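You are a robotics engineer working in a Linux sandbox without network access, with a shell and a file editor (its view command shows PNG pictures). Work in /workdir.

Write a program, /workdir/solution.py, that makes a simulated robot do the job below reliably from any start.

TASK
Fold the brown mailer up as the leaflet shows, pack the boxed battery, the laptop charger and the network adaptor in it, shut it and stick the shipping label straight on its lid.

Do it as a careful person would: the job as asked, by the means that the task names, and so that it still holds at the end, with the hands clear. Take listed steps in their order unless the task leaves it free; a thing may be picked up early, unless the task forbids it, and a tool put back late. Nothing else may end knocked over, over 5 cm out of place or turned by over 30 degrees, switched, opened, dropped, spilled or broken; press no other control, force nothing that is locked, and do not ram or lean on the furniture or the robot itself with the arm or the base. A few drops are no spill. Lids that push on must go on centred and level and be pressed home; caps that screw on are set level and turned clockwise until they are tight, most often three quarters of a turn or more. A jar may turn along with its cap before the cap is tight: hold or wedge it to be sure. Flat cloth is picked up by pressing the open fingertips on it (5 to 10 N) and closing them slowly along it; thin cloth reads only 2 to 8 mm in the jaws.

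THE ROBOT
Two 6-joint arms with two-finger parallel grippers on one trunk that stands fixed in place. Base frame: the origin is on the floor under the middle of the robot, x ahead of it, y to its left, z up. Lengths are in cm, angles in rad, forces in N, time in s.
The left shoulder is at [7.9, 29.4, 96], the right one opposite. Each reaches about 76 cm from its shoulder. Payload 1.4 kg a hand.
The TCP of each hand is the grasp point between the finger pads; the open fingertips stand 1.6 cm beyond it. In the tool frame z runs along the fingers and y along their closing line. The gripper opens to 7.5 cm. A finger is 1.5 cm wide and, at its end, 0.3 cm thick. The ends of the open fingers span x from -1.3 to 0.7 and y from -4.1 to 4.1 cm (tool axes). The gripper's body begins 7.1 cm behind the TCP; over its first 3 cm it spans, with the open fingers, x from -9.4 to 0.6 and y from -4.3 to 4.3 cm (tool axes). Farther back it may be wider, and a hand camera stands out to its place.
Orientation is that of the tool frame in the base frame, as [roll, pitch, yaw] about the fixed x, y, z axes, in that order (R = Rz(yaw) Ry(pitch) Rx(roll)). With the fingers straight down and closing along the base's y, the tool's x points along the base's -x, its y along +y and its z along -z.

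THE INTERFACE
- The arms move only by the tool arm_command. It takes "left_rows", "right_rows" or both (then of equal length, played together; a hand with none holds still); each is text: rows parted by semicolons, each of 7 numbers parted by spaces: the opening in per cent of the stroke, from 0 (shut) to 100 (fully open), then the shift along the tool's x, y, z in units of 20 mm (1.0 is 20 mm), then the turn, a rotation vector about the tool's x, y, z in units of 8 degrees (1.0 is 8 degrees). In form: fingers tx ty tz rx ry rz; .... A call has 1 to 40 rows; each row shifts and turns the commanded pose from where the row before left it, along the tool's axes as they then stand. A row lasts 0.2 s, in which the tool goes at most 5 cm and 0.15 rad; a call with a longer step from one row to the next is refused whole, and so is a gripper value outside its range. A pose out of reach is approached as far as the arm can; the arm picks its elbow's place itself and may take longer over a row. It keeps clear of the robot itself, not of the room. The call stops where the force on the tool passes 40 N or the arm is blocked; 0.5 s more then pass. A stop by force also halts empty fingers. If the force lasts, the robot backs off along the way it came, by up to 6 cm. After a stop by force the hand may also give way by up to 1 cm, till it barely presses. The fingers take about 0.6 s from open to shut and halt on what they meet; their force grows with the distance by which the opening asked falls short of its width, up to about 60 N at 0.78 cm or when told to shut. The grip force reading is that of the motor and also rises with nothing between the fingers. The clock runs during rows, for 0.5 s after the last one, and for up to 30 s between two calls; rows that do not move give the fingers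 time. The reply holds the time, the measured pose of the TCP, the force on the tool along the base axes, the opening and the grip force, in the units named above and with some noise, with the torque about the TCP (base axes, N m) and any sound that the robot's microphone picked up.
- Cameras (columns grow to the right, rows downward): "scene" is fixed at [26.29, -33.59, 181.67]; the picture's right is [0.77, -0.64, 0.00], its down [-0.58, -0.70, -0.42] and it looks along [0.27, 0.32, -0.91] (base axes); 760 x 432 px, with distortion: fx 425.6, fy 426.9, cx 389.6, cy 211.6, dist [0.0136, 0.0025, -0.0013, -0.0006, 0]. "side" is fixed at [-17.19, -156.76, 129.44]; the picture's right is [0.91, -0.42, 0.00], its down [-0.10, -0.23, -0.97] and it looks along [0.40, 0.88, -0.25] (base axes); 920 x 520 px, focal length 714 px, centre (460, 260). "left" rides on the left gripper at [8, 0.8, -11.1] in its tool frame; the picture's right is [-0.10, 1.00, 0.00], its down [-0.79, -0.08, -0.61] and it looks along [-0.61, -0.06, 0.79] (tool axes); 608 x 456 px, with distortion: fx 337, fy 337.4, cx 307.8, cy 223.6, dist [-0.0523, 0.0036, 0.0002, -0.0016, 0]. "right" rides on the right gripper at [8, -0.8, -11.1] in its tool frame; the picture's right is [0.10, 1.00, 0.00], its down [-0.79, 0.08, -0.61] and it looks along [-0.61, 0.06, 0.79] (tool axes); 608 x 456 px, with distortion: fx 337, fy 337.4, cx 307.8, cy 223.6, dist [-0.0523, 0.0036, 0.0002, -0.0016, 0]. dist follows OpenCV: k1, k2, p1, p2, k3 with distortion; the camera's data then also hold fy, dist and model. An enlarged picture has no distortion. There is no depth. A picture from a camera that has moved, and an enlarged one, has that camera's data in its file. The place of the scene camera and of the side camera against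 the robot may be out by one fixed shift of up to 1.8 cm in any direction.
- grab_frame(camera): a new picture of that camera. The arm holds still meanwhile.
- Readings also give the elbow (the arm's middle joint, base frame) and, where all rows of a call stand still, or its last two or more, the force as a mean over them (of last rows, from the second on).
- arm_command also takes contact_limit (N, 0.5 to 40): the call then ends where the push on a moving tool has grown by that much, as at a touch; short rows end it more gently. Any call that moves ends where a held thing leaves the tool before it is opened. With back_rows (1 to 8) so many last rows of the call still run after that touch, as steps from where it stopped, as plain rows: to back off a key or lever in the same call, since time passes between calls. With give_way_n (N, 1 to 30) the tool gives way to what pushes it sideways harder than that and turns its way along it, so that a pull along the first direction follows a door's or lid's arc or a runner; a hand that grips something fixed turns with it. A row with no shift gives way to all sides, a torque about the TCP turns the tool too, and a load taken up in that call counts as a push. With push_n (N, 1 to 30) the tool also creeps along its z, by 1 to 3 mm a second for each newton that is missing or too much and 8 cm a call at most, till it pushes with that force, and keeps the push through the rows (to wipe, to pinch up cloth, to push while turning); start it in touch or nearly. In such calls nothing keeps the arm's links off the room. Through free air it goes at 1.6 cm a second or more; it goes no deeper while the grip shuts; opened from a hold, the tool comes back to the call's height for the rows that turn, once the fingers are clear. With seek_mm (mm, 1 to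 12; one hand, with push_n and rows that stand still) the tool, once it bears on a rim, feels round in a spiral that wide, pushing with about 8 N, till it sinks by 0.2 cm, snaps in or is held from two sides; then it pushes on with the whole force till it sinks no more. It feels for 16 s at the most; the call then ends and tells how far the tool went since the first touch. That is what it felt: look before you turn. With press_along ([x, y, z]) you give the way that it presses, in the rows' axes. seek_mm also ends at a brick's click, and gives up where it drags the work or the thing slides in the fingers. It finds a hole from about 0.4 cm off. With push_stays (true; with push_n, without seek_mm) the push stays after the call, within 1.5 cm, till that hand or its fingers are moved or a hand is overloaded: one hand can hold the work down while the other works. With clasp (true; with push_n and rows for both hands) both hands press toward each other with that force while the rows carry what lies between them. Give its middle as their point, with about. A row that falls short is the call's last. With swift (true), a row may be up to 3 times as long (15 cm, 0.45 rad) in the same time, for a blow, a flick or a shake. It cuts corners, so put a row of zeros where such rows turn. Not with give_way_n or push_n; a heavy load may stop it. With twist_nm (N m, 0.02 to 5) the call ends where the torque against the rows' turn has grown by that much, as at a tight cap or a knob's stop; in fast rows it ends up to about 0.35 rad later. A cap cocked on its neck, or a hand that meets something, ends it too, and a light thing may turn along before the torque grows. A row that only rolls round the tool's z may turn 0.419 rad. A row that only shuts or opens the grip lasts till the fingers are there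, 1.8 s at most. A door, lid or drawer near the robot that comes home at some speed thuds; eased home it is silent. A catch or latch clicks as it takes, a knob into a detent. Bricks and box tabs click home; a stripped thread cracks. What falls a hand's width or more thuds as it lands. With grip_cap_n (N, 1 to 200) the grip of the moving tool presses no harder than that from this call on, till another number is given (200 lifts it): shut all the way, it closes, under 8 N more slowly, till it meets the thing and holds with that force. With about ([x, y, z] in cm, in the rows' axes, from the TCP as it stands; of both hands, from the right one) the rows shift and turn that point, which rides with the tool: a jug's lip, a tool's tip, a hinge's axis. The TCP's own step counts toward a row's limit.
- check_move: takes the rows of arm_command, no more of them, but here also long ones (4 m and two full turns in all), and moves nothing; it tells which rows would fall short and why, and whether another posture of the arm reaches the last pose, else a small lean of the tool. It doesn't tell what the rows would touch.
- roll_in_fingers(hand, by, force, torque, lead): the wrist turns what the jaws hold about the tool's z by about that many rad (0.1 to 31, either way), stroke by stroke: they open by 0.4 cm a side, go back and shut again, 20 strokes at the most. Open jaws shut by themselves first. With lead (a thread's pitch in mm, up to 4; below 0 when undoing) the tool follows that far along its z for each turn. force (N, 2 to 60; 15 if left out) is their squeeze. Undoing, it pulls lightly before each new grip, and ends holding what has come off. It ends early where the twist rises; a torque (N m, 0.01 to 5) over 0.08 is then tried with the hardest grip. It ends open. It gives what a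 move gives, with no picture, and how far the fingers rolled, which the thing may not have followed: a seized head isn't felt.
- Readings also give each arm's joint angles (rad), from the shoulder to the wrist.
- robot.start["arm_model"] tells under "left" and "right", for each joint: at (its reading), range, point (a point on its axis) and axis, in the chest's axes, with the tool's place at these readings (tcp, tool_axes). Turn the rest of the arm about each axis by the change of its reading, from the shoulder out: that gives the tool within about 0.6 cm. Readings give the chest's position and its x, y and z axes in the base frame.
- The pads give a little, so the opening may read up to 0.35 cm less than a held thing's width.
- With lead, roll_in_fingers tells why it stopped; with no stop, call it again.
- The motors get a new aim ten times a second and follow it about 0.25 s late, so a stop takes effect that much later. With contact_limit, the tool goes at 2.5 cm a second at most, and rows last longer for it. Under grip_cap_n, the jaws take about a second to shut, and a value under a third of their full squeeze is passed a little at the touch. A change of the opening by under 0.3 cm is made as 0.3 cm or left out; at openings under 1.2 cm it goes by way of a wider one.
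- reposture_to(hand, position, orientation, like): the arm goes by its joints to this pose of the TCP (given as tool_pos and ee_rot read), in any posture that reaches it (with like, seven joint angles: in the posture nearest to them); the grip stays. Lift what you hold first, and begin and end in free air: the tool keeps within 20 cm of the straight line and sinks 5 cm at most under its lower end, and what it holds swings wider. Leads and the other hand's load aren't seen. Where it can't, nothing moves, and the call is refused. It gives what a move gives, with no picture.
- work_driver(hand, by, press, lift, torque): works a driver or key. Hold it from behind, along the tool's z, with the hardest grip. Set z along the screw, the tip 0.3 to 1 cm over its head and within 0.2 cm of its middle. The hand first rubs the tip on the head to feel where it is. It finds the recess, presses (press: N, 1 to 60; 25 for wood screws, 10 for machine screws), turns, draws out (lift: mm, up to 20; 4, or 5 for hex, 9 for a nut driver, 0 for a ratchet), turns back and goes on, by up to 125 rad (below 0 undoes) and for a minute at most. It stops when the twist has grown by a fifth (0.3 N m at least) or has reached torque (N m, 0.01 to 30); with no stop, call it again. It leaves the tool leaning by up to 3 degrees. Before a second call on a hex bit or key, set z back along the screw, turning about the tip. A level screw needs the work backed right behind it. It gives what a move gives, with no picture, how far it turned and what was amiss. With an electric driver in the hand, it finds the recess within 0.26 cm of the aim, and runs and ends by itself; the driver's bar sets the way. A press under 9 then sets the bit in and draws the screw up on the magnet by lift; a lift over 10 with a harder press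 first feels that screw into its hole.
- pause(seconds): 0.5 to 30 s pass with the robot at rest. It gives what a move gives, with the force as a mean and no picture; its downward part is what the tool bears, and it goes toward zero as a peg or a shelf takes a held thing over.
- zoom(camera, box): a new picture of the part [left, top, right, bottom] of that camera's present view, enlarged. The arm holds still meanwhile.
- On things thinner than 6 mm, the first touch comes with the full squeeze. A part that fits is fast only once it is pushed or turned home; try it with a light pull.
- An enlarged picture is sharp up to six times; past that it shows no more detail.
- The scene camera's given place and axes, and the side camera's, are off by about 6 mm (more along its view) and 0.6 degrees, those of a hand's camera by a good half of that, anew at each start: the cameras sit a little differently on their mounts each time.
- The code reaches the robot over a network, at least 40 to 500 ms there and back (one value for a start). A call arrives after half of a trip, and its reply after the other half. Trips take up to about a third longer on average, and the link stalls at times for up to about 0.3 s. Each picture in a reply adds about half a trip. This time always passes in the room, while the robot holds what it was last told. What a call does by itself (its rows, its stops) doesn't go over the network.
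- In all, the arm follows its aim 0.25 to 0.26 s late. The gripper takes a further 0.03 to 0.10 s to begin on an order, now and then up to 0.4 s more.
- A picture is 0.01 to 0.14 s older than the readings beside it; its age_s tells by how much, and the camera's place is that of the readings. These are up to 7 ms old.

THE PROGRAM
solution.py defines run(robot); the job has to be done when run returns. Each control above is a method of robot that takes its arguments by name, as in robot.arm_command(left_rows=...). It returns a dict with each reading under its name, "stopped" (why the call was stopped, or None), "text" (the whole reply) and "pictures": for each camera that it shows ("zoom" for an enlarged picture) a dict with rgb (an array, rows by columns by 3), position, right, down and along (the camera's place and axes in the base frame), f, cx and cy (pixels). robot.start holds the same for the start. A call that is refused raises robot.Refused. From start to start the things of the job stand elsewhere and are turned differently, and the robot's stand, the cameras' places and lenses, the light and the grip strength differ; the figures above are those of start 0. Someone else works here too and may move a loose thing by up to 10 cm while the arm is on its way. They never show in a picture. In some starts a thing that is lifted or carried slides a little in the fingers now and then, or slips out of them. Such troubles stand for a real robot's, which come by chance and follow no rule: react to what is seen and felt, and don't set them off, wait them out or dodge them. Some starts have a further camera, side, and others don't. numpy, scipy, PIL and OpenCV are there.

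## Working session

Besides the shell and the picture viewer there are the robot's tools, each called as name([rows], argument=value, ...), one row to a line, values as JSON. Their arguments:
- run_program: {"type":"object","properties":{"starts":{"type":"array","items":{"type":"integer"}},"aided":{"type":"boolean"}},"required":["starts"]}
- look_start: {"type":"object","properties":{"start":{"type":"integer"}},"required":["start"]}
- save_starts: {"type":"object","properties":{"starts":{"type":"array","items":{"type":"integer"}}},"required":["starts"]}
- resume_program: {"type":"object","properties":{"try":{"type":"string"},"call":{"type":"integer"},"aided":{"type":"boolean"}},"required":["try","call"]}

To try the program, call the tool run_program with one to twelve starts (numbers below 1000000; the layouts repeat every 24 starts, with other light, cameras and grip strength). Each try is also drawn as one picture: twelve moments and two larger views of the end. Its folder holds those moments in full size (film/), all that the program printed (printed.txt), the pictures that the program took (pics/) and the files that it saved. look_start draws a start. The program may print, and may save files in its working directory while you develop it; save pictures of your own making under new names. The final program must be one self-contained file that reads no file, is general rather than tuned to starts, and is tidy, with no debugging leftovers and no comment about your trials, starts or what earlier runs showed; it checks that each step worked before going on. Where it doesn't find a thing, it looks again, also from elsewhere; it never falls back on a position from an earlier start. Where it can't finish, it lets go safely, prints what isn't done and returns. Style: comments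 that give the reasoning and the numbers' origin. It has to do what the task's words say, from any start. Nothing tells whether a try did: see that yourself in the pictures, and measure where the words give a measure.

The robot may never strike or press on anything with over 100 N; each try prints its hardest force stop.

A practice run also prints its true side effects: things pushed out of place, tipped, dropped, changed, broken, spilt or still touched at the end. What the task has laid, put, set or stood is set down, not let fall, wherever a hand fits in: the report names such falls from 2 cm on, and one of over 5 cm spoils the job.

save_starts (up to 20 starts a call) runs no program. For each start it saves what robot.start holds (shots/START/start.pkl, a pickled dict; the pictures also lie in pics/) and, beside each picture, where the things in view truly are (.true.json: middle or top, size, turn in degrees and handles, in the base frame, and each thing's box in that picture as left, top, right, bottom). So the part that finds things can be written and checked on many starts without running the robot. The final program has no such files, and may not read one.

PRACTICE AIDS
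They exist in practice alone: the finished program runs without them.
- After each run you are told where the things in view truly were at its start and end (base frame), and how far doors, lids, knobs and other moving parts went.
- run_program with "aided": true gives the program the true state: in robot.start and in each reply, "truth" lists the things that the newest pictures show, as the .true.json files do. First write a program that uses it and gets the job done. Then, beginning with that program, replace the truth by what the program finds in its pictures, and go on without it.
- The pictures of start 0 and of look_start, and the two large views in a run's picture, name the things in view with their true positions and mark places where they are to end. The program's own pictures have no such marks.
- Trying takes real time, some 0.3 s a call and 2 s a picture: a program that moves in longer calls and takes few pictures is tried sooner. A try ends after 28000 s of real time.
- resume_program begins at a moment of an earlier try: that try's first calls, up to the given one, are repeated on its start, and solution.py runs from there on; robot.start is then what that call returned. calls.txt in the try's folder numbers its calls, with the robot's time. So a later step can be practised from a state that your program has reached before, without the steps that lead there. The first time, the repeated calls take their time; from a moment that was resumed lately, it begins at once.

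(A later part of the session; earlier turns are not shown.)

```bash
cd /workdir; cat src/30_motion.py src/40_cell.py src/50_hand.py
```

```text
# ---------------------------------------------------------------------------
# Moving the arms. Their joints are springs, so a push is made by commanding
# each joint past its place by the torque wanted over its stiffness.
# ---------------------------------------------------------------------------
STIFFNESS = np.array([80.0, 80.0, 80.0, 10.0, 10.0, 10.0])  # N m/rad, from the tool's give against the table
TIP = np.array([0.0, 0.0, 1.6])
STROKE = 0.075  # cm of opening for one per cent
NO_PUSH = np.zeros(6)
LEVERS = np.array([45.0, 45.0, 35.0, 22.0, 18.0, 12.0])  # about how many cm the hand goes for a radian of each joint


def jacobian(side, q):
    """Metres that the fingertips move, and hundredths of a radian that they turn, for a radian of each joint."""
    frames = chain(side, q)
    tip = apply(frames[-1], TIP)
    axes = np.array([F[:3, :3] @ axis for F, axis in zip(frames, JOINT_AXES)])
    return np.hstack([np.cross(axes, [tip - F[:3, 3] for F in frames[:6]]), axes]).T / 100


def wrench(T, force, point):
    """A force at a point of the tool, as a force at the fingertips and a moment (N cm)."""
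    return np.concatenate([force, np.cross(T[:3, :3] @ (point - TIP), force)])


class Calibration:
    """How an arm truly stands: zero errors of its joints, a small tilt and shift of its foot,
    and the seat of its camera. The spreads follow the errors that the robot's description names."""
    SPREAD = np.array([rad(2)] * 6 + [rad(0.7)] * 2 + [0.7] * 3 + [rad(0.25)] * 3 + [0.2] * 3)

    def __init__(self, side, x=np.zeros(17)):
        self.side, self.x, self.offsets = side, x, x[:6]
        self.foot = shifted(about(SHOULDER[side], [x[6], x[7], 0]), x[8:11])
        self.seat = pose(rot(x[11:14]), x[14:17])

    def true_pose(self, reading):
        return self.foot @ chain(self.side, solve_arm(self.side, reading)[0] + self.offsets)[-1]

    def camera_pose(self, reading, given):
        return self.true_pose(reading) @ inv(reading) @ given @ self.seat

    def command(self, T, push):
        q = solve_arm(self.side, inv(self.foot) @ T)[0] - self.offsets
        if push.any():
            q = q + jacobian(self.side, q).T @ push / STIFFNESS
        return chain(self.side, np.clip(q, JOINT_LOW + 0.02, JOINT_HIGH - 0.02))[-1]


class Halted(Trouble):
    """The robot ended a move early."""


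class Arms:
    """A waypoint is a true tool pose, or a tuple of that, a push (N; None for none) and perhaps an opening (%)."""

    def __init__(self, robot):
        self.robot, self.reply, self.clicked = robot, robot.start, False
        self.astray = set()  # arms whose commanded pose is no longer known exactly
        self.cal = {s: Calibration(s) for s in SIDES}
        self.cmd = {s: self.reading(s) for s in SIDES}
        self.aim = dict(self.cmd)
        self.push = {s: NO_PUSH for s in SIDES}
        self.opening = {s: min(self.width(s) / STROKE, 100) for s in SIDES}

    def reading(self, side):
        R = Rotation.from_euler("xyz", self.reply[side + "_ee_rot"]).as_matrix()
        return pose(R, self.reply[side + "_tool_pos"])

    def at(self, side):
        return self.cal[side].true_pose(self.reading(side))

    def lag(self, side, tip=TIP):
        """From where a point of the tool is to where it should be."""
        return apply(self.aim[side], tip) - apply(self.at(side), tip)

    def width(self, side):
        return self.reply[side + "_gripper_width"]

    def calibrate(self, side, cal):
        self.cal[side] = cal
        self.aim[side] = cal.true_pose(self.cmd[side])

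    def note(self, reply):
        self.reply = reply
        self.clicked |= bool(re.search("heard.*click", reply["text"]))

    def wait(self, seconds):
        self.note(self.robot.pause(seconds=seconds))

    def relax(self, side):
        """Rows are steps from the last command, which is unknown after a stop; this names an absolute pose again."""
        T = self.reading(side)
        self.astray.discard(side)
        try:
            self.note(self.robot.reposture_to(hand=side, position=T[:3, 3].tolist(),
                                              orientation=Rotation.from_matrix(T[:3, :3]).as_euler("xyz").tolist()))
        except self.robot.Refused:
            pass
        self.cmd[side], self.aim[side], self.push[side] = T, self.cal[side].true_pose(T), NO_PUSH

    def steps(self, side, waypoints, speed, opening=None):
        """Waypoints cut up into (pose, push, opening) for each row of 0.2 s."""
        out, A, F = [], self.aim[side], self.push[side]
        g = self.opening[side] if opening is None else opening
        for waypoint in waypoints:
            B, G, h = (*waypoint, g)[:3] if isinstance(waypoint, tuple) else (waypoint, None, g)
            G = NO_PUSH if G is None else np.concatenate([G, np.zeros(6 - len(G))])
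            n = math.ceil(max(np.linalg.norm(B[:3, 3] - A[:3, 3]) / (speed * 0.2), np.linalg.norm((G - F)[:3]) / 2.5,
                              np.linalg.norm(rotvec(A[:3, :3].T @ B[:3, :3])) / min(0.13, 0.03 + speed * 0.01),
                              abs(h - g) / 12, 1) - 1e-6)
            out += [(blend(A, B, t), F + (G - F) * t, g + (h - g) * t) for t in np.arange(1, n + 1) / n]
            A, F, g = B, G, h
        return out

    def send(self, todo, options):
        """One call with as many of the steps as fit; gives the number of the step that each row belongs to."""
        rows, owners = {s: [] for s in todo[0]}, []
        for k, step in enumerate(todo):
            goals = {s: self.cal[s].command(T, push) for s, (T, push, _) in step.items()}
            # The interface takes 40 rows of up to 5 cm and 0.15 rad.
            n = math.ceil(max(max(np.linalg.norm(D[:3, 3]) / 4.5, np.linalg.norm(rotvec(D[:3, :3])) / 0.14, 1)
                              for D in (inv(self.cmd[s]) @ goal for s, goal in goals.items())))
            if owners and len(owners) + n > 40:
                break
            for s, goal in goals.items():
                for left in range(n, 0, -1):
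                    D = inv(self.cmd[s]) @ blend(self.cmd[s], goal, 1 / left)
                    row = [np.clip(step[s][2], 0, 100), *(D[:3, 3] / 2.0), *(rotvec(D[:3, :3]) / rad(8))]
                    rows[s].append(" ".join("%.5f" % v for v in row))
                    self.cmd[s] = self.cmd[s] @ D
                self.cmd[s] = goal
                self.aim[s], self.push[s], self.opening[s] = step[s]
            owners += [k] * n
        self.note(self.robot.arm_command(**{s + "_rows": ";".join(r) for s, r in rows.items()}, **options))
        return owners

    def play(self, plans, carrying=False, **options):
        todo = [{s: plan[min(k, len(plan) - 1)] for s, plan in plans.items()}
                for k in range(max(map(len, plans.values())))]
        while todo:
            owners = self.send(todo, options)
            # The robot trims rows that come near its own body. A little of that does no harm to the soft arm's work.
            trimmed = [float(cm) for cm in re.findall(r"short by ([\d.]+) cm", self.reply["text"])]
            self.astray.update(plans if trimmed else ())
            stopped = self.reply["stopped"] or ("a row fell short" if max(trimmed, default=0) > 1.5 else None)
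            if not stopped:
                todo = todo[owners[-1] + 1:]
            elif "left the tool" in stopped and not carrying:
                # The robot takes a panel that springs off a finger for a lost load. Both arms then stand
                # where they stopped, so the idle one has to take up its push again.
                row = re.search(r"row (\d+)", stopped)
                done = owners[min(int(row.group(1)), len(owners)) - 1 if row else -1]
                idle = {s: (self.aim[s], self.push[s], self.opening[s]) for s in SIDES}
                todo = [{**idle, **step} for step in todo[done:]]
                self.cmd = {s: self.reading(s) for s in SIDES}
            else:
                for s in SIDES:
                    self.relax(s)
                raise Halted(stopped)

    def move(self, side, waypoints, speed=15, opening=None, **options):
        self.play({side: self.steps(side, waypoints, speed, opening)}, **options)

    def move_both(self, waypoints_of, speed=15, opening=None):
        self.play({s: self.steps(s, waypoints_of(s), speed, opening) for s in SIDES})

    def set_opening(self, side, opening, rows=3, **options):
        self.move(side, [(self.aim[side], self.push[side])] * rows, opening=opening, **options)

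    def settle(self, side, **options):
        """Take out the arm's sag and the lag from its friction; gives the push that does it."""
        for _ in range(2):
            lag = self.lag(side)
            if np.linalg.norm(lag) > 0.15:
                self.move(side, [(self.aim[side], self.push[side][:3] + lag * (2, 2, 3.5))] * 2, **options)
        return self.push[side][:3]

    def balls(self, side):
        """Where the arm is now."""
        return arm_balls(side, solve_arm(side, self.at(side))[0], hand_balls(side, self.width(side) / STROKE))


# ---------------------------------------------------------------------------
# The work cell: what is known to lie where, looking at it, and getting round it
# ---------------------------------------------------------------------------
def home_pose(side, y=36):
    """High up in front of the arm's own shoulder, where it hides little of the table."""
    return pose(frame([0.2, 0, -1], [-1, 0, 0]), (27, y if side == "left" else -y, 97))


class Cell:
    def __init__(self, robot):
        self.robot, self.arms = robot, Arms(robot)
        self.rng = np.random.default_rng(0)
        self.overhead = View(robot.start["pictures"]["scene"])
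        self.overhead_error = np.zeros(6)
        self.table = (20.0, 90.0, -60.0, 60.0)  # least and greatest x and y
        self.B, self.angles = None, dict.fromkeys(CREASES, 0.0)
        self.items, self.label, self.leaflet = {}, None, []
        self.packed = []
        self.pinching, self.pinched = None, None  # the hand that holds the mailer, and by which panel
        self.holding = None  # the hand that carries an item
        self.needs = []  # pairs of a side and a pose at the mailer that the present step calls for

    # ----- pictures -----
    def overhead_pose(self, given, error):
        return shifted(about(given[:3, 3], error[:3]), error[3:]) @ given

    def mask_robot(self, view, own=None):
        for side in SIDES:
            upper = placed(chain(side, solve_arm(side, self.arms.at(side))[0])[1], UPPER_ARM)
            view.hide(np.vstack([self.arms.balls(side), upper]) + (0, 0, 0, 0.1 if side == own else 0.8))
        if own:
            view.clear[max(0, round(view.c[1] + 0.31 * view.f[1])):] = 0  # the gripper's rails
        return view

    def look_down(self, points=None):
        """A picture from the scene camera, enlarged to these points."""
        if points is None:
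            view = View(self.robot.grab_frame(camera="scene")["pictures"]["scene"])
        else:
            pixels = self.overhead.project(points, self.overhead_pose(self.overhead.T, self.overhead_error))
            low = np.clip(pixels.min(0) - 8, 0, self.overhead.size - 40)
            high = np.clip(pixels.max(0) + 8, low + 40, self.overhead.size)
            view = View(self.robot.zoom(camera="scene", box=[*low.tolist(), *high.tolist()])["pictures"]["zoom"])
        view.given, view.whole = view.T, points is None
        view.T = self.overhead_pose(view.given, self.overhead_error)
        return self.mask_robot(view)

    def look_from(self, side):
        """A picture from a hand's camera, once the arm has come to rest."""
        self.arms.wait(0.5)
        view = View(self.robot.grab_frame(camera=side)["pictures"][side])
        view.given, view.reading = view.T, self.arms.reading(side)
        view.T = self.arms.cal[side].camera_pose(view.reading, view.given)
        return self.mask_robot(view, side)

    # ----- keeping clear -----
    def fixtures(self):
        return self.leaflet + ([] if self.label is None else feeder_parts(self.label))

    def obstacles(self, without=()):
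        parts = self.fixtures() + [(FEEDER, pose())]  # a stand-in on the floor, so that there is always one
        if "label" in without:
            parts = [part for part in parts if part[0] is not LABEL]
        if self.B is not None and "mailer" not in without:
            parts += mailer_parts(self.B, self.angles)
        return planes_of(parts + [p for name, T in self.items.items() if name not in without for p in item_parts(name, T)])

    def clearance(self, side, opening, without=(), load=None, working=False):
        """A function that tells how far the arm stays from everything, given its joint angles.
        At work the fingertips may touch the table, gaps near them count for more, and the other arm is left out."""
        planes, other = self.obstacles(without), self.arms.balls(OTHER[side])
        hand = np.vstack([hand_balls(side, opening)] + ([] if load is None else [load]))
        from_tips = np.linalg.norm(np.abs(hand[:, :3] - TIP) - (0, opening * STROKE / 2, 0), axis=1)
        from_tips = np.pad(from_tips, (0, len(WRIST) + len(WRIST_LINK) + len(FOREARM)), constant_values=99)
        weight = 1 / np.clip(from_tips / 8, 0.3, 1) if working else 1

        def gap(q):
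            balls = arm_balls(side, q, hand)
            _, y, z, r = balls.T
            table = z - r - TABLE_Z + 9 * working * (from_tips < 2)
            # Walls and furniture may stand right beside the table.
            room = 6 + min((y - r).min() - self.table[2], self.table[3] - (y + r).max())
            return min((np.minimum(gaps(balls, planes), table) * weight).min(), gap_to_trunk(balls) + 1, room,
                       np.inf if working else gap_between(balls, other) - 2)
        return gap

    def rater(self, side, opening, without=()):
        """A function that rates working poses by their least margin (cm; 1 rad to a joint's end counts as 15)."""
        gap = self.clearance(side, opening, without, working=True)

        def rate(poses):
            solved = [solve_arm(side, T) for T in poses]
            room = 15 * min(room for _, room in solved)
            return room if room < 0 else min(room, *(gap(q) for q, _ in solved))
        return rate

    def go(self, side, T, opening=None, margin=2.5, speed=22, without=(), load=None):
        """Through free air to a pose, along straight lines in joint space, which never leave the arm's reach."""
        opening = self.arms.opening[side] if opening is None else opening
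        if side in self.arms.astray:
            self.arms.relax(side)
        gap, start = self.clearance(side, opening, without, load), self.arms.aim[side]
        ends = [solve_arm(side, E)[0] for E in (start, T)]
        if solve_arm(side, T)[1] < 0:
            raise Trouble("the %s hand can't reach its work" % side)
        tight = [gap(q) for q in ends]

        def free(q):
            # Close to either end the way may be as narrow as that end is.
            return gap(q) > min(margin, *(g - 0.3 + 0.15 * np.linalg.norm((q - e) * LEVERS) for g, e in zip(tight, ends)))

        def line(a, b, step):
            return np.linspace(a, b, math.ceil(np.linalg.norm((b - a) * LEVERS) / step) + 1)[1:]

        nodes = list(ends)
        for E, d in itertools.product((start, T), (3, 7, 14)):
            for way in (UP, -E[:3, 2], UP - E[:3, 2], (-1, 0, 1), (0, 1 if side == "left" else -1, 0.5)):
                nodes.append(solve_arm(side, shifted(E, unit(way) * d))[0])
        nodes.append(solve_arm(side, home_pose(side))[0])
        route = None
        for extra in (0, 80):
            nodes += [nodes[self.rng.integers(len(nodes))] + self.rng.normal(0, 8, 6) / LEVERS for _ in range(extra)]
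            nodes = ends + [q for q in nodes[2:] if solve_arm(side, chain(side, q)[-1])[1] > 0.1 and free(q)]
            route = route or cheapest_route(nodes, LEVERS, lambda a, b: all(map(free, line(a, b, 1.5))))
        if route is None:
            raise Trouble("the %s hand finds no free way" % side)
        waypoints = []
        for a, b in zip(route, route[1:]):
            # The arm cuts corners, so it rests for a row at each.
            waypoints += [chain(side, q)[-1] for q in (*line(a, b, speed * 0.19), b)]
        self.arms.move(side, waypoints + [T], speed, opening, carrying=load is not None)
        if np.linalg.norm(self.arms.lag(side)) > 2:
            self.arms.relax(side)
            raise Halted("the %s hand did not get where it was sent" % side)

    def go_home(self, side):
        if np.linalg.norm(self.arms.aim[side] - home_pose(side)) > 0.1:
            self.go(side, home_pose(side), speed=25)

    def back_off(self):
        """After trouble: let go of everything, and draw both hands out along their fingers and away."""
        self.pinching = None
        for side in SIDES:
            for _ in range(3):
                try:
                    if self.holding == side:
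                        self.holding, T = None, self.arms.aim[side]
                        if self.arms.width(side) > 1:
                            down = UP * (TABLE_Z + 0.7 - apply(T, TIP)[2])
                            self.arms.move(side, [shifted(T, down)], 3, contact_limit=12)
                    if self.arms.aim[side][2, 3] < TABLE_Z + 21:
                        self.arms.move(side, [self.arms.at(side)], 6)
                        if self.arms.width(side) > 0.15:
                            self.arms.set_opening(side, min(self.arms.width(side) / STROKE + 15, 100))
                        T = self.arms.aim[side]
                        self.arms.move(side, [shifted(T, -T[:3, 2] * 3), shifted(T, UP * 2 - T[:3, 2] * 6)], 6)
                    self.go_home(side)
                    break
                except Trouble:
                    continue


# ---------------------------------------------------------------------------
# Working at the mailer. It is symmetric, so every move is written for the
# right hand in the mailer's frame and is mirrored for the left one. The leans
# come from a search for the most room between hand, panels and joint limits.
# ---------------------------------------------------------------------------
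MIRROR, FLIP = np.diag([-1.0, 1, 1, 1]), np.diag([1.0, -1, 1, 1])
X, Y = np.eye(3)[:2]
UPRIGHT = {"front": 89, "back": 89}


def axes(tx, ty, az):
    """A lean: the fingers point down, swung tx degrees toward +X and ty toward +Y;
    the camera stands toward the front (az = 0), the right (90) or the left (-90)."""
    return rot([rad(ty), -rad(tx), 0]) @ frame(-UP, [math.sin(rad(az)), -math.cos(rad(az)), 0])


def tool(point, lean, tip=TIP):
    """The tool's pose that brings a point of it, by default the fingertips, to a point."""
    R = axes(*lean) if np.ndim(lean) == 1 else lean
    return pose(R, point - R @ tip)


def one_finger(point, lean, opening, toward):
    """The same for the pad of the finger that stands toward a direction."""
    return tool(point, lean, TIP + Y * opening * STROKE / 2 * np.sign(tool(point, lean)[:3, 1] @ toward))


def on_panel(name, point, angles):
    return apply(panel_frames(angles)[name], point)


def mirror(side, T):
    return T if side == "right" else MIRROR @ T @ FLIP


class Hand:
    def __init__(self, cell, side):
        self.cell, self.arms, self.side = cell, cell.arms, side

    @property
    def other(self):
        return Hand(self.cell, OTHER[self.side])

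    @property
    def aim(self):
        return mirror(self.side, inv(self.cell.B) @ self.arms.aim[self.side])

    @property
    def at(self):
        return mirror(self.side, inv(self.cell.B) @ self.arms.at(self.side))

    def lag(self, tip=TIP):
        return apply(self.aim, tip) - apply(self.at, tip)

    def own(self, part):
        return self.side + " " + part

    def placed(self, waypoint):
        if not isinstance(waypoint, tuple):
            return self.cell.B @ mirror(self.side, waypoint)
        T, push, *opening = waypoint
        if push is not None:
            push = np.reshape(push, (-1, 3))
            push = push * (1 if self.side == "right" else np.array([[-1, 1, 1], [1, -1, -1]])[:len(push)])
            push = (push @ self.cell.B[:3, :3].T).ravel()
        return (self.placed(T), push, *opening)

    def move(self, waypoints, speed=15, opening=None, **options):
        self.arms.move(self.side, [self.placed(w) for w in waypoints], speed, opening, **options)

    def go(self, T, opening, **options):
        if solve_arm(self.side, self.placed(T))[1] < 0:
            self.cell.needs.append((self.side, T))  # the next try begins by making room for it
        self.cell.go(self.side, self.placed(T), opening, **options)

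    def set_opening(self, opening, rows=3, **options):
        self.arms.set_opening(self.side, opening, rows, **options)

    def draw_off(self, step, speed=12):
        """Take the push off, then step away."""
        self.move([self.aim, shifted(self.aim, step)], speed)

    def leave(self, step):
        self.draw_off(step)
        self.cell.go_home(self.side)

    def press(self, T, force, opening=0, above=4):
        """Hold the card down on the table with the fingertips."""
        self.go(shifted(T, UP * above), opening, margin=1.5)
        self.move([shifted(T, UP * 1.2), T, (T, -force * UP)], 6)


class Fold:
    """Turning a crease with fingertips that bear on one point of a panel beyond it. The moment (N cm) is what
    the crease resists with at a right angle. Card springs back to about 0.57 of the angle it was bent to."""

    def __init__(self, crease, panel, point, leans, moment, rest=(), tip=TIP):
        self.crease, self.panel, self.point, self.leans, self.tip = crease, panel, point, leans, tip
        self.rest = dict(rest)
        _, pivot, axis, _ = PANELS[crease]
        self.force = moment / abs(np.cross([*axis, 0], np.subtract(point, [*pivot, 0]))[2])

    def frame(self, angle):
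        return panel_frames({**self.rest, self.crease: angle})[self.panel]

    def pose(self, angle):
        point = apply(self.frame(angle), self.point)
        point[2] = max(point[2], 0.25)
        return tool(point, between(angle, list(self.leans), list(self.leans.values())), self.tip)

    def at(self, angle, effort):
        return self.pose(angle), self.frame(angle)[:3, 2] * self.force * effort

    def sweep(self, *marks):
        """Waypoints every 6 degrees through marks of (angle, share of the moment)."""
        return [self.at(*mark) for a, b in zip(marks, marks[1:])
                for mark in np.linspace(a, b, int(abs(b[0] - a[0]) / 6) + 2)]

    def lead(self, hand, first, last, efforts, most=14):
        """A sweep in stages, each of which adds to the push what the hand lagged behind in the one before."""
        extra = np.zeros(3)

        def pushed(angle):
            T, push = self.at(angle, np.interp(angle, *efforts))
            push = push + self.frame(angle)[:3, :3] @ extra
            return T, push * min(1, most / np.linalg.norm(push))

        stages = np.linspace(first, last, math.ceil(abs(last - first) / 15) + 1)
        for a, b in zip(stages, stages[1:]):
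            for attempt in range(3):
                hand.move([pushed(c) for c in (np.linspace(a, b, 4)[1:] if attempt == 0 else [b])], 8)
                lag = hand.lag(self.tip) @ self.frame(b)[:3, :3]
                extra += 2 * (lag - np.clip(lag, -0.15, 0.15))
                if np.linalg.norm(lag) < 0.6:
                    break


def until(cell, what, done, attempt, look, tries=3):
    """Do a step, look at what came of it, and do it again if need be."""
    for count in range(tries):
        try:
            attempt(count)
        except Trouble as trouble:
            note("again", what, trouble)
            cell.back_off()
        look()
        if done():
            return
    raise Trouble("could not " + what)


def fold_until(cell, what, least, others, attempt, tries=3):
    """The same for a step that has to leave some creases at no less than some angles, and may move others."""
    def done():
        return least() if callable(least) else all(cell.angles[name] >= angle for name, angle in least.items())

    def with_room(count):
        if count:
            make_room(cell, cell.needs)
        attempt(count)

    until(cell, what, done, with_room, lambda: inspect(cell, others if callable(least) else [*least, *others]), tries)
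```

```bash
cd /workdir; cat src/60_fold.py
```

```text
# ---------------------------------------------------------------------------
# Leaflet step 2: the front and back walls
# ---------------------------------------------------------------------------
HOLD_BACK_WALL = tool((4, 8, 0.3), (-35, 10, 10))
HOLD_MIDDLE = tool((1, 0, 0.3), (-11, 3, 17))
HOLD_END = tool((7, 0.5, 0.3), (-35, 8, 80))
HOLD_INNER_WALL = tool((20.5, 0, 0.3), (-40, 0, 90))
FRONT_LEANS = {0: (-16, 35, 90), 90: (-22, 40, 90)}
FRONT_UP = Fold("front", "front", (5, -10.5, -0.5), FRONT_LEANS, 26)
FRONT_OVER = Fold("front", "front", (-4, -10.9, -0.5), FRONT_LEANS, 24)
# The back wall is raised by the flap's edge, with the side of a finger 2.8 cm above its tip.
BACK_UP = Fold("back", "flap", (8.7, 24.5, -0.9), {12: (-42, 34, -15), 60: (-62, 22, -15), 100: (-55, 5, -15)},
               28, tip=np.array([0.3, 0, -1.2]))


def at_front_edge(angle, radius=17.02):
    """An open finger's pad against the front edge, which swings about the back crease."""
    return one_finger((4, 4.9 - radius * math.cos(rad(angle)), radius * math.sin(rad(angle)) + 0.05), (-6, 16, 90), 45, -Y)


def crack(hand):
    """No finger gets under flat card, but a rubber pad pressed against its edge lifts it by friction.
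    That bends the back crease, after which the front edge stays clear of the table."""
    def push(angle):
        return rot(-X * rad(angle)) @ (0, 6, 2)

    before = at_front_edge(0, 18.2)
    for _ in range(4):
        hand.go(shifted(before, UP * 3), 45, margin=1.5)
        # The joints' friction takes up some 3 N, so it needs more to be sure that the tip is right down.
        hand.move([before, (before, -8 * UP), (before, -8 * UP)], 4)
        say(hand, "landed")
        hand.move([(at_front_edge(0), (0, 2, -7)), (at_front_edge(0), (0, 7, -6)), (at_front_edge(0), (0, 7, -3))], 3)
        say(hand, "edge")
        if hand.lag()[1] > -1.5:
            hand.move([(at_front_edge(a), push(a)) for a in range(3, 46, 6)] + [(at_front_edge(45), push(45))], 12)
            say(hand, "45")
        # If the edge has slipped off the pad, nothing stands against the push.
        if np.linalg.norm(hand.lag()) < 1.5:
            return hand.move([at_front_edge(45), at_front_edge(25, 18.5), at_front_edge(14, 19)], 8)
        hand.move([shifted(hand.aim, UP * 3)], 8)


def raise_front(cell, hand, count):
    holder = hand.other
    holder.press(HOLD_BACK_WALL, 20)
    crack(hand)
    before = tool((5, -13.8, 0.5), FRONT_LEANS[0])
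    hand.move([shifted(before, UP * 2.5), before], 8, 0)
    hand.move([shifted(before, Y * 3.2)], 4)
    holder.draw_off(UP * 4)
    holder.move([shifted(HOLD_MIDDLE, UP * 5), shifted(HOLD_MIDDLE, UP * 1.5)])
    holder.move([HOLD_MIDDLE, (HOLD_MIDDLE, -20 * UP)], 4)
    say(hand, "under")
    hand.move(FRONT_UP.sweep((5, 0.5), (30, 1.2), (60, 1)), 5)
    FRONT_UP.lead(hand, 60, 90, ([0], [1]))
    say(hand, "apex")
    hand.move(FRONT_UP.sweep((90, 1), (35, 0)), 10)
    cell.angles.update(front=45, back=12)
    hand.leave((2, -3, 3))
    holder.draw_off(UP * 3)
    holder.press(HOLD_END, 20, above=3)


def raise_back(cell, hand, count):
    hand.other.press(HOLD_END, 20, above=3) if hand.other.aim[2, 3] > 6 else None
    first = BACK_UP.pose(9)
    hand.go(shifted(first, (4, 0, 3)), 0)
    hand.move([shifted(first, X * 4), first], 5)
    hand.move(BACK_UP.sweep((9, 0), (30, 1), (70, 1)), 11)
    say(hand, "apex", BACK_UP.tip)
    hand.move(BACK_UP.sweep((70, 1), (33, 0)))
    cell.angles["back"] = 36
    hand.leave(X * 7)
    hand.other.draw_off((3, 0, 3))
    hand.other.press(HOLD_INNER_WALL, 25, 100, 3)


def behind_lid(back, lid, panel, point, lean, moment, drag=0.0):
    F = panel_frames({"back": back, "lid": lid})[panel]
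    return tool(apply(F, (*point, -0.5)), lean), (F[:3, 2] - drag * F[:3, 1]) * moment / (point[1] - 4.9)


# Past upright the lid would take the bend in place of the back crease, so the finger slides down to the wall.
BACK_OVER = [behind_lid(*row) for row in (
    (104, 10, "flap", (6.5, 23.5), (-42, -8, -15), 30), (112, 8, "lid", (6, 19.5), (-37, -12, -15), 30, 0.4),
    (122, 4, "lid", (5, 15), (-33, -12, -15), 30, 0.4), (131, 0, "back", (3, 11.6), (-28, -12, -15), 30, 0.4),
    (138, 0, "back", (3, 11.4), (-28, -8, -15), 50), (144, 0, "back", (3, 11.4), (-28, -4, -15), 90))]
BACK_EASED = [behind_lid(*row) for row in (
    (130, 0, "back", (3, 11.4), (-28, -8, -15), 20), (112, 0, "lid", (5, 15), (-33, -12, -15), 10),
    (95, 0, "flap", (6.5, 23.5), (-42, -8, -15), 3), (70, 0, "flap", (8, 23.5), (-55, 0, -15), 0))]


def get_behind_lid(cell, hand):
    """Come in from the side, behind the leaning lid; gives the angle at which the finger then stands."""
    angle = min(cell.angles["back"] + cell.angles["lid"] * 0.6 - 10, 70)
    hand.go(shifted(BACK_UP.pose(angle), X * 7), 0)
    hand.move([BACK_UP.pose(angle)], 10)
    return angle


def hold_inner_wall(holder):
    if np.linalg.norm(holder.aim - HOLD_INNER_WALL) > 3:
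        holder.press(HOLD_INNER_WALL, 25, 100)


def overbend_back(cell, hand, count):
    hold_inner_wall(hand.other)
    angle = get_behind_lid(cell, hand)
    hand.move(BACK_UP.sweep((angle, 0), (90, 1), (105, 1)))
    hand.move(BACK_OVER, 8)
    cell.arms.wait(4)  # a crease goes on yielding for some seconds
    say(hand, "apex")
    hand.move(BACK_EASED, 12)
    cell.angles.update(back=80, lid=2)
    hand.leave(X * 10)


def overbend_front(cell, hand, count):
    hold_inner_wall(hand.other)
    angle = max(cell.angles["front"] - 25, 10)
    hand.go(shifted(FRONT_OVER.pose(angle), (0, -2.5, 1)), 0, margin=1.5)
    hand.move(FRONT_OVER.sweep((angle, 0), (90, 1), (133, 1.3)), 12)
    hand.move(FRONT_OVER.sweep((133, 1.3), (143, 3.3)), 8)
    cell.arms.wait(4)
    say(hand, "apex")
    hand.move(FRONT_OVER.sweep((143, 2), (70, 0)))
    cell.angles["front"] = 82
    hand.leave((0, -2, 5))


def wall_needs(side):
    return ([(side, T) for T in (at_front_edge(0, 18.2), FRONT_UP.pose(0), shifted(BACK_UP.pose(9), X * 4),
                                 BACK_UP.pose(35), FRONT_OVER.pose(20), BACK_OVER[-1][0])]
            + [(OTHER[side], T) for T in (HOLD_BACK_WALL, HOLD_END, HOLD_INNER_WALL)])





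def fold_walls(cell):
    hand = Hand(cell, max(SIDES, key=lambda side: best_place(cell, wall_needs(side))[1]))
    make_room(cell, wall_needs(hand.side))
    fold_until(cell, "raise the front wall", dict(front=28, back=4), [], lambda n: raise_front(cell, hand, n))
    fold_until(cell, "raise the back wall", dict(back=18), ["lid"], lambda n: raise_back(cell, hand, n))
    fold_until(cell, "set the back wall", dict(back=66, lid=-20), ["flap", "left back ear", "right back ear"], lambda n: overbend_back(cell, hand, n))
    fold_until(cell, "set the front wall", dict(front=70), [], lambda n: overbend_front(cell, hand, n))
    hand.other.leave(UP * 4)


# ---------------------------------------------------------------------------
# Leaflet steps 3 to 5: ears, outer walls, inner walls. One hand holds the
# mailer by its front wall or by its lid, which also keeps that wall upright.
# ---------------------------------------------------------------------------
WAY_OFF = {"front": (1, -0.5, 6), "lid": (9.5, 0, 1.5)}


def on_front_wall(angle):
    return tool(on_panel("front", (6, -9.1, 0), {"front": angle}), rot(X * rad(90 - angle)) @ axes(-20, 0, 90))


def on_lid(lid, back=89):
    """Pinching the lid's edge, between its hinge and the wing."""
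    turned = panel_frames({"back": back, "lid": lid})["lid"] @ inv(panel_frames({"back": 90})["lid"])
    return turned @ tool((7.8, 4.9, 12), (-63, -1, -90))


def pinch(hand, panel="front"):
    """Take hold of the front wall or the lid, stand it upright, and press the mailer on the table with it."""
    cell = hand.cell
    if (cell.pinching, cell.pinched) == (hand.side, panel):
        return
    unpinch(cell)
    if panel == "front":
        T, held, angles = on_front_wall(cell.angles["front"]), (on_front_wall(88), -15 * UP), {"front": 88}
    else:
        T, held, angles = on_lid(cell.angles["lid"], cell.angles["back"]), (on_lid(0), -10 * UP), {"back": 88, "lid": 0}
    hand.go(shifted(T, WAY_OFF[panel]), 55, margin=1.5)
    hand.move([T], 10)
    hand.set_opening(0, 4, grip_cap_n=200)
    cell.pinching, cell.pinched = hand.side, panel
    if not 0.1 < cell.arms.width(hand.side) < 0.5:
        raise Trouble("the %s is not between the fingers" % panel)
    hand.move([held[0], held], 8)
    cell.angles.update(angles)


def unpinch(cell):
    if cell.pinching:
        hand, cell.pinching = Hand(cell, cell.pinching), None
        hand.move([hand.aim])
        hand.set_opening(45)
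        hand.leave(WAY_OFF[cell.pinched])
        inspect(cell, ["front"] if cell.pinched == "front" else ["back", "lid"])


def ear_fold(wall):
    y, lean = (-6.8, (-58, 15, -10)) if wall == "front" else (6.8, (-55, 35, -30))
    return Fold("right %s ear" % wall, "right %s ear" % wall, (13.1, y, -0.6), {0: lean}, 9, UPRIGHT)


def fold_ear(cell, hand, wall, count):
    pinch(hand.other, "front" if wall == "front" else "lid")
    name = hand.own(wall + " ear")
    fold, first = ear_fold(wall), min(cell.angles[name] - 25, 45)
    hand.go(shifted(fold.pose(first), (3, 0, 1)), 0, margin=1.5)
    hand.move(fold.sweep((first, 0), (first + 45, 1), (90, 1), (138, 1 + 0.5 * count)), 6)
    cell.arms.wait(3)
    say(hand, "apex")
    hand.move(fold.sweep((138, 1), (65, 0)), 10)
    cell.angles[name] = 85
    hand.leave((6, 0, 3))


def fold_ears(cell, hand, walls):
    make_room(cell, end_needs(hand.side) + [(hand.other.side, shifted(on_lid(0), WAY_OFF["lid"]))], hand.other.side)
    for wall in walls:
        fold_until(cell, "fold in the %s %s ear" % (hand.side, wall), {hand.own(wall + " ear"): 60}, [],
                   lambda n: fold_ear(cell, hand, wall, n))


def behind_end_wall(outer, roll, y, lean=(-52, 20, -8), force=0.0, opening=0):
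    """The inner finger on the outside of the inner wall, near its end; roll is the bend of the two top creases."""
    F = panel_frames({"right outer": outer, "right top": roll / 2, "right inner": roll / 2})["right inner"]
    point = apply(F, (np.interp(roll, (10, 60), (23.3, 22.6)), y, -0.5))
    point[2] = max(point[2], 0.5)
    return one_finger(point, lean, opening, -X), F[:3, 2] * force, opening


def rolling(outer, roll, force=0.0):
    """The fingers open as they roll the inner wall over, so that one of them stays outside the outer wall."""
    share, upright = np.interp(roll, (10, 90), (0, 1)), np.interp(outer, (45, 90), (0, 1))
    return behind_end_wall(outer, roll, 0.8 + 1.2 * share, (-52 + 32 * share * upright, 28 + 5 * (upright + share), 8 * share - 8),
                           force, np.clip((roll - 10) * 2.5, 0, 100))


def raise_end_wall(cell, hand, count):
    """The holding hand lifts the whole mailer a little, so that a finger gets under the flat wall."""
    holder, under = hand.other, behind_end_wall(0, 0, -2)[0]
    pinch(holder)
    hand.go(shifted(under, (4, 0, 3)), 0, margin=1.5)
    hand.move([shifted(under, X * 4)], 8)
    held = holder.aim
    holder.move([held, shifted(held, UP * (3.8 + count))], 6)
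    hand.move([under], 10)
    holder.move([held, (held, -15 * UP)], 5)
    say(hand, "under")
    hand.move([behind_end_wall(a, 0, -2, force=1.3) for a in range(5, 96, 10)], 8)
    cell.arms.wait(2)
    say(hand, "apex")
    hand.move([behind_end_wall(a, 0, -2) for a in range(85, 24, -10)])
    cell.angles[hand.own("outer")] = 36
    hand.leave((4, 0, 1))


def straighten_back(cell, hand):
    angle = get_behind_lid(cell, hand)
    hand.move(BACK_UP.sweep((angle, 0), (96, 0.6)))
    say(hand, "apex", BACK_UP.tip)
    hand.move(BACK_UP.sweep((96, 0.5), (72, 0)))
    cell.angles["back"] = 80
    hand.leave(X * 10)


def astride_end_wall(angle, reach, push=(0, 0, 0), opening=None, tx=0):
    """One finger outside the upright outer wall, the other on the inner wall, which hangs from its top
    at an angle below level, at some reach from there."""
    x, _, z = np.array([9.63, 0, 7.45]) + rot(-Y * rad(angle)) @ (-reach, 0, 0.15)
    opening = opening or (10.47 - x) / STROKE
    return one_finger((x, 2.5, z), (tx, 40, 0), opening, -X), push, opening


def below_end_wall(outer, force=0.0):
    """The outer one of the open fingers on the outside of the outer wall."""
    F = panel_frames({"right outer": outer})["right outer"]
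    lean = between(outer, (70, 90), ((-52, 28, -8), (-25, 38, 0)))
    return one_finger(apply(F, (15.7, 2, -0.3)), lean, 100, X), F[:3, 2] * force


def roll_end_wall(cell, hand):
    first = max(cell.angles[hand.own("outer")] - 22, 8)
    if cell.angles[hand.own("top")] + cell.angles[hand.own("inner")] < 50:
        hand.go(shifted(rolling(first, 0)[0], (4, 0, 0.5)), 0, margin=1.5)
        hand.move([rolling(a, 0) for a in np.linspace(first, 40, 4)] + [rolling(a, 5, 1.3) for a in range(55, 96, 10)], 10)
        say(hand, "up")
        hand.move([rolling(90, roll, 2.5) for roll in range(10, 101, 10)], 6)
    else:
        # A wall that has sprung open again stands half rolled; pushed by its end, it would jam on the ears.
        hand.go(shifted(below_end_wall(first)[0], (5, 0, 1)), 100, margin=1.5)
        hand.move([below_end_wall(a, a / 30) for a in np.linspace(first, 90, 8)], 6)
    say(hand, "rolled")
    hand.move([astride_end_wall(*row) for row in (
        (15, 4.5, (0, 0, -3), 80, -10), (25, 4.4, (-1, 0, -4), 67), (45, 4.6, (-2, 0, -4)),
        (58, 5, (-2, 0, -3)), (70, 5, (-1, 0, -2)), (80, 4.9), (90, 4.9))], 3)


def lock_end_wall(cell, hand, count):
    pinch(hand.other)
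    cell.arms.clicked = False
    # The ear of a leaning back wall stands so high that it keeps the tab from its slot.
    if cell.angles["back"] < 78:
        straighten_back(cell, hand)
    T = astride_end_wall(90, 5.2)[0]
    # A wall that is down but not locked stays where it is by friction.
    if cell.angles[hand.own("outer")] > 80 and cell.angles[hand.own("top")] + cell.angles[hand.own("inner")] > 160:
        hand.go(T @ pose(p=-UP * 9), 40, margin=1.5)
        hand.move([T], 6)
    else:
        roll_end_wall(cell, hand)
    # Right down, the two walls and the ears between them read 0.85 cm. Low fingers have the most leverage for that.
    for _ in range(3):
        hand.set_opening(0, 4)
        shut = cell.arms.width(hand.side)
        say(hand, "shut")
        if not 1.1 < shut < 2.2:
            break
        hand.move([hand.aim] * 2 + [shifted(T, -0.3 * UP)] * 2, 4, (shut + 0.6) / STROKE)
    if not 0.5 < shut < 1.6 or np.linalg.norm(hand.lag()) > 2:
        raise Trouble("the end wall is not between the fingers")
    # The tab drops into its slot once the wall's top is pressed down (by the palm) and the walls are squeezed.
    hand.move([T] * 3, opening=22)
    snug = (shut + 0.06) / STROKE
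    for force, opening in ((5, 22), (5, snug), (28, snug), (28, 22), (28, shut / STROKE), (28, 22), (32, snug), (32, snug - 2)):
        hand.move([(T, wrench(T, -force * UP, np.array([0.3, 0, -7.0])))] * 2, opening=opening)
        if cell.arms.clicked:
            break
    say(hand, "locked %s" % force)
    hand.set_opening(22)
    hand.move([T])
    hand.set_opening(40, 2)
    cell.angles.update({hand.own(part): 90 for part in ("outer", "top", "inner", "front ear", "back ear")})
    hand.leave(T[:3, 2] * -9)


def end_needs(side):
    return [(OTHER[side], on_front_wall(88))] + [(side, T) for T in (
        shifted(ear_fold("front").pose(-25), (3, 0, 1)), shifted(ear_fold("back").pose(-25), (3, 0, 1)),
        shifted(behind_end_wall(0, 0, -2)[0], X * 4), shifted(rolling(15, 0)[0], X * 4), astride_end_wall(90, 5)[0])]


def raise_end(cell, hand):
    make_room(cell, end_needs(hand.side), hand.other.side)
    fold_until(cell, "raise the %s wall" % hand.side, {hand.own("outer"): 18}, ["back"], lambda n: raise_end_wall(cell, hand, n))


def roll_end(cell, hand):
    leaning = [(hand.side, T) for T in (shifted(BACK_UP.pose(50), X * 7), BACK_UP.pose(100)) if cell.angles["back"] < 78]
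    make_room(cell, end_needs(hand.side) + leaning, hand.other.side)
    fold_until(cell, "lock the %s wall" % hand.side, lambda: cell.arms.clicked and cell.angles[hand.own("outer")] > 80,
               [*map(hand.own, ("outer", "top", "inner")), "back"], lambda n: lock_end_wall(cell, hand, n), 4)
```

```bash
cd /workdir; cat src/20_mailer.py src/70_close.py src/90_run.py
```

```text
# ---------------------------------------------------------------------------
# The mailer. Its own frame lies on the table under the middle of its bottom
# panel: X along its length, Y from the front wall to the lid, Z up. Outlines
# are those of the flat die-cut blank, measured in enlarged pictures.
# ---------------------------------------------------------------------------
TABLE_Z = 74.0
BOARD = 0.3


def mirrored(points):
    return [(-x, y) for x, y in points[::-1]]


def both_halves(points):
    return points + mirrored(points)


def die_line():
    """name -> (parent, point on the crease, its axis, outline); a positive turn folds a panel up."""
    panels = {
        "bottom": (None, (0, 0), (0, 0), both_halves([(10.32, -4.9), (10.32, 4.9)])),
        "front": ("bottom", (0, -4.9), (-1, 0), both_halves([(9.98, -12.12), (9.98, -4.9)])),
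        "back": ("bottom", (0, 4.9), (1, 0), both_halves([(9.98, 4.9), (9.98, 12.2)])),
        "lid": ("back", (0, 12.2), (1, 0), both_halves([(9.22, 12.2), (9.22, 21.68)])),
        "flap": ("lid", (0, 21.68), (1, 0), both_halves(
            [(8.68, 21.68), (8.68, 26.15), (8.52, 26.98), (8.05, 27.67), (7.33, 28.14), (6.5, 28.3)])),
    }
    ear = [(9.98, 5.23), (13.94, 5.23), (14.35, 5.64), (14.35, 10.36), (11.87, 11.83), (9.98, 11.98)]
    ends = {
        "front ear": ("front", 9.98, [(x, -y) for x, y in ear[::-1]]),
        "back ear": ("back", 9.98, ear),
        "outer": ("bottom", 10.32, [(10.32, -4.9), (10.8, -5.02), (17.62, -5.02), (17.62, 5.02),
                                    (10.8, 5.02), (10.32, 4.9)]),
        "top": ("outer", 17.62, [(17.62, -4.62), (18.31, -4.62), (18.31, 4.62), (17.62, 4.62)]),
        "inner": ("top", 18.31, [(18.31, -4.62), (25.22, -4.32), (25.22, 4.32), (18.31, 4.62)]),
        "wing": ("lid", 9.22, [(9.22, 12.46), (10.24, 12.56), (11.28, 12.93), (12.34, 13.47), (13.4, 14.27),
                               (14.42, 15.23), (15.48, 16.48), (15.48, 18.77), (9.22, 21.0)]),
    }
    for name, (parent, x, outline) in ends.items():
        for side, s in (("left", -1), ("right", 1)):
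            up = parent if parent in panels else side + " " + parent
            panels[side + " " + name] = (up, (s * x, 0), (0, -s), outline if s > 0 else mirrored(outline))
    return panels


PANELS = die_line()
CREASES = [name for name in PANELS if name != "bottom"]
SLABS = {name: Slab(panel[3], BOARD) for name, panel in PANELS.items()}


def panel_frames(angles):
    """Where each panel's flat coordinates lie in the mailer's frame, for crease angles in degrees."""
    frames = {"bottom": pose(p=(0, 0, BOARD / 2))}
    for name in CREASES:
        parent, point, axis, _ = PANELS[name]
        frames[name] = frames[parent] @ about(np.array([*point, 0.0]), np.array([*axis, 0.0]) * rad(angles.get(name, 0)))
    return frames


def mailer_parts(B, angles):
    return [(SLABS[name], B @ T) for name, T in panel_frames(angles).items()]


# ---------------------------------------------------------------------------
# The other things; each has its frame under its middle
# ---------------------------------------------------------------------------
ITEM_SIZES = {"battery": (16.4, 5.6, 1.7), "charger": (9.2, 4.4, 2.3), "adaptor": (6.6, 2.6, 1.6)}
ITEM_SLABS = {name: block(*size) for name, size in ITEM_SIZES.items()}
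# The label's frame lies in its middle; it juts out from the feeder toward -Y, as far as the peel edge.
LABEL = block(7.6, 7.6, 0.04)
FEEDER = block(12.0, 11.8, 7.5)
LABEL_Z = TABLE_Z + 7.5


def item_parts(name, T):
    return [(ITEM_SLABS[name], T @ pose(p=UP * ITEM_SIZES[name][2] / 2))]


def feeder_parts(L):
    return [(FEEDER, L @ pose(p=(0, 4.5, -3.75))), (LABEL, L)]


# ---------------------------------------------------------------------------
# Leaflet steps 6 to 9: tuck flap and wings are bent, and the lid is shut with
# the wings inside the end walls and the flap inside the front wall
# ---------------------------------------------------------------------------
FLAP_OVER = Fold("flap", "flap", (4, 27.2, -0.6), {0: (0, 36, -12), 90: (8, 46, -15)}, 22, {**UPRIGHT, "lid": 20})


def lean_lid(hand, angle):
    hand.move([(on_lid(a), -8 * UP) for a in np.linspace(hand.cell.angles["lid"], angle, 5)[1:]], 6)
    hand.cell.angles["lid"] = angle


def fold_flap(cell, hand):
    lean_lid(hand.other, 20)
    first = cell.angles["flap"] - 15
    hand.go(shifted(FLAP_OVER.pose(first), UP * 4), 0, margin=1.5)
    hand.move([FLAP_OVER.pose(first)], 10)
    FLAP_OVER.lead(hand, first, 135, ((0, 45, 90, 140), (0.2, 0.75, 1, 1.3)))
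    cell.arms.wait(3)
    say(hand, "apex")
    hand.move(FLAP_OVER.sweep((135, 1), (60, 0)), 10)
    cell.angles["flap"] = 77
    hand.draw_off((3, -3, 2))


def wing_fold(lid):
    return Fold("right wing", "right wing", (14.2, 16.6, -0.6), {0: (-68, 35, -30)}, 11, {**UPRIGHT, "lid": lid})


def fold_wing(cell, hand):
    fold, first = wing_fold(cell.angles["lid"]), min(cell.angles[hand.own("wing")] - 20, 40)
    hand.go(shifted(fold.pose(first), X * 4), 0, margin=1.5)
    hand.move([fold.pose(first)], 10)
    hand.move(fold.sweep((first, 0), (first + 40, 0.5), (90, 1), (125, 1.5)), 7)
    cell.arms.wait(2)
    say(hand, "apex")
    hand.move(fold.sweep((125, 1), (55, 0)), 10)
    cell.angles[hand.own("wing")] = 70
    hand.leave(X * 5)


def bend_flap_and_wing(cell, hand, count):
    pinch(hand.other, "lid")
    # Bent forward, the lid will stand about upright by itself.
    lean_lid(hand.other, 30)
    if cell.angles["flap"] < 60:
        fold_flap(cell, hand)
    lean_lid(hand.other, 0)
    if cell.angles[hand.own("wing")] < 55:
        fold_wing(cell, hand)
    cell.go_home(hand.side)


def bend_second_wing(cell, hand, count):
    pinch(hand.other)
    fold_wing(cell, hand)


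def astride_wing(lid, wing, effort=0.0, gap=0.0):
    """One finger on the outside of the wing and one on the back of the lid."""
    frames = panel_frames({**UPRIGHT, "lid": lid, "right wing": wing})
    p, q = apply(frames["right wing"], (13.82, 17.9, -0.2)), apply(frames["lid"], (6.8, 20, -0.3 - gap))
    across, along = unit(q - p), axes(-60, 20, 0)[:, 2]
    along = unit(along - across * (along @ across))
    x = np.cross(across, along)
    push = frames["right wing"][:3, 2] * 2.3 * effort + frames["lid"][:3, 2] * np.interp(lid, (0, 30), (0, 1))
    return tool((p + q) / 2, frame(along, x * np.sign(x[2]))), push, min(100, np.linalg.norm(q - p) / STROKE)


def astride_flap(lid, front, behind, push):
    """One finger at a point in front of the flap's crease, the other on the lid, some way behind that crease."""
    back = on_panel("lid", (0, 21.68 - behind, -0.2), {**UPRIGHT, "lid": lid})
    d = back - front
    return (tool((front + back) / 2, rot(X * math.atan2(d[2], d[1])) @ axes(-45, 0, 90)), push,
            min(100, np.linalg.norm(d) / STROKE))


def on_flap(lid, flap, beyond):
    return on_panel("flap", (0, 21.68 + beyond, -0.2), {**UPRIGHT, "lid": lid, "flap": flap})


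def lid_push(lid, force):
    return panel_frames({**UPRIGHT, "lid": lid})["lid"][:3, 2] * force


# The fingers squeeze the flap in far enough to pass the front wall, then the front one slides off it.
TUCK_START = [astride_flap(lid, on_flap(lid, flap, beyond), behind, (0, -1, -1.5))
              for lid, flap, beyond, behind in ((36, 90, 4.9, 3.6), (36, 105, 4.9, 4), (38, 118, 4.8, 4.2))]
TUCK_HOME = [astride_flap(lid, np.array(front), 4.2, lid_push(lid, force)) for lid, front, force in (
    (48, on_flap(48, 118, 4.6), 3), (58, on_flap(58, 116, 3.8), 4), (66, on_flap(66, 111, 3), 5),
    (76, (0, -5.1, 8.6), 6), (84, (0, -5.4, 8.8), 7), (90, (0, -5.5, 9), 9))]
OVER_FLAP = one_finger(on_panel("lid", (0, 18.48, -0.2), {**UPRIGHT, "lid": 30}),
                       rot(X * rad(-15)) @ axes(-45, 0, 90), 100, Y)


def guide_wings(cell):
    """Both hands hold the wings in and bring the lid forward until they are between the end walls."""
    hands, lid = {s: Hand(cell, s) for s in SIDES}, cell.angles["lid"]

    def both(waypoints, speed):
        cell.arms.move_both(lambda s: [hands[s].placed(w) for w in waypoints], speed)

    near, _, opening = astride_wing(lid, 80, 0, 0.8)
    for hand in hands.values():
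        hand.go(shifted(near, (8, 0, 2.4)), opening)
    both([shifted(near, (1.5, 0, 0.45))], 10)
    both([astride_wing(lid, 82, 0.5, 0.6), astride_wing(lid, 98, 1, 0.3)], 4)
    both([astride_wing(a, 98, 1) for a in np.linspace(lid, 36, 4)[1:]], 4)


def leave_wing(hand):
    hand.move([hand.aim], opening=100)
    hand.draw_off(hand.aim[:3, 2] * -8)


def shut_lid(cell, hand, count):
    lid = cell.angles["lid"]
    if lid > 62:
        # The flap is in already, and friction holds the lid short of home.
        hand.press(tool(on_panel("lid", (0, 19.5, -0.2), {**UPRIGHT, "lid": lid}), (-15, 10, 45)), 12)
        hand.move([(tool((0, -2.4, 7.4), (-15, 10, 45)), -(12 + 4 * count) * UP)], 3)
    else:
        if lid < 36:
            guide_wings(cell)
            leave_wing(hand)
            hand.move([shifted(OVER_FLAP, (9, 0, 6))])
        else:
            hand.go(shifted(OVER_FLAP, (9, 0, 6)), 100)
        hand.move([shifted(OVER_FLAP, (3, 0, 4)), OVER_FLAP])
        hand.move(TUCK_START, 4)
        if lid < 36:
            leave_wing(hand.other)
        hand.move(TUCK_HOME, 4)
    cell.arms.wait(3)
    say(hand, "home")
    cell.angles.update({"lid": 91, "flap": 90, "left wing": 90, "right wing": 90})
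    hand.leave(UP * 8)


def close_up(cell):
    hand = Hand(cell, "right")
    make_room(cell, [("left", shifted(on_lid(cell.angles["lid"]), WAY_OFF["lid"])), ("right", FLAP_OVER.pose(0)), ("right", FLAP_OVER.pose(135)),
                     ("right", TUCK_HOME[-1][0]), ("right", on_front_wall(88))] + label_needs(cell)
              + [(side, T) for side in SIDES for T in (shifted(wing_fold(0).pose(-20), X * 4),
                                                       shifted(astride_wing(36, 98)[0], X * 6))], "left")
    fold_until(cell, "bend the tuck flap", {"flap": 60, "right wing": 55}, [], lambda n: bend_flap_and_wing(cell, hand, n))
    fold_until(cell, "bend the left wing", {"left wing": 55}, ["lid"], lambda n: bend_second_wing(cell, hand.other, n))
    unpinch(cell)
    until(cell, "shut the lid", lambda: cell.angles["lid"] > 85, lambda n: shut_lid(cell, hand, n),
          lambda: inspect(cell, ["lid", "flap", "left wing", "right wing"]), 4)


# ---------------------------------------------------------------------------
# The job
# ---------------------------------------------------------------------------
def get_ready(cell):
    for tries_left in (2, 1, 0):
        try:
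            look_round(cell)
            calibrate(cell)
            # With the scene camera put right, everything is measured again.
            return look_round(cell)
        except Trouble as trouble:
            note("again", trouble)
            if not tries_left:
                raise
            cell.back_off()


def fold_in_ears(cell):
    fold_ears(cell, Hand(cell, "left"), ("front", "back"))
    fold_ears(cell, Hand(cell, "right"), ("back", "front"))


def fold_ends(cell):
    """A locked end makes the mailer too stiff to get under the other one, so both are raised first."""
    for side in ("right", "left"):
        raise_end(cell, Hand(cell, side))
    for side in ("left", "right"):
        roll_end(cell, Hand(cell, side))


def pack_all(cell):
    open_wide(cell)
    for name in BERTHS:
        pack(cell, name)


STEPS = {"find the things": get_ready, "fold up the front and back walls": fold_walls, "fold in the ears": fold_in_ears,
         "fold and lock the end walls": fold_ends, "pack the three items": pack_all, "shut the mailer": close_up,
         "stick on the label": stick_label}


def run(robot):
    cell, todo = Cell(robot), list(STEPS)
    try:
        while todo:
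            STEPS[todo[0]](cell)
            del todo[0]
    except (Trouble, robot.Refused) as trouble:
        print("Stopped: %s. Not done: %s." % (trouble, "; ".join(todo)))
        cell.back_off()
    else:
        print("The mailer is folded, packed, shut and labelled.")
```

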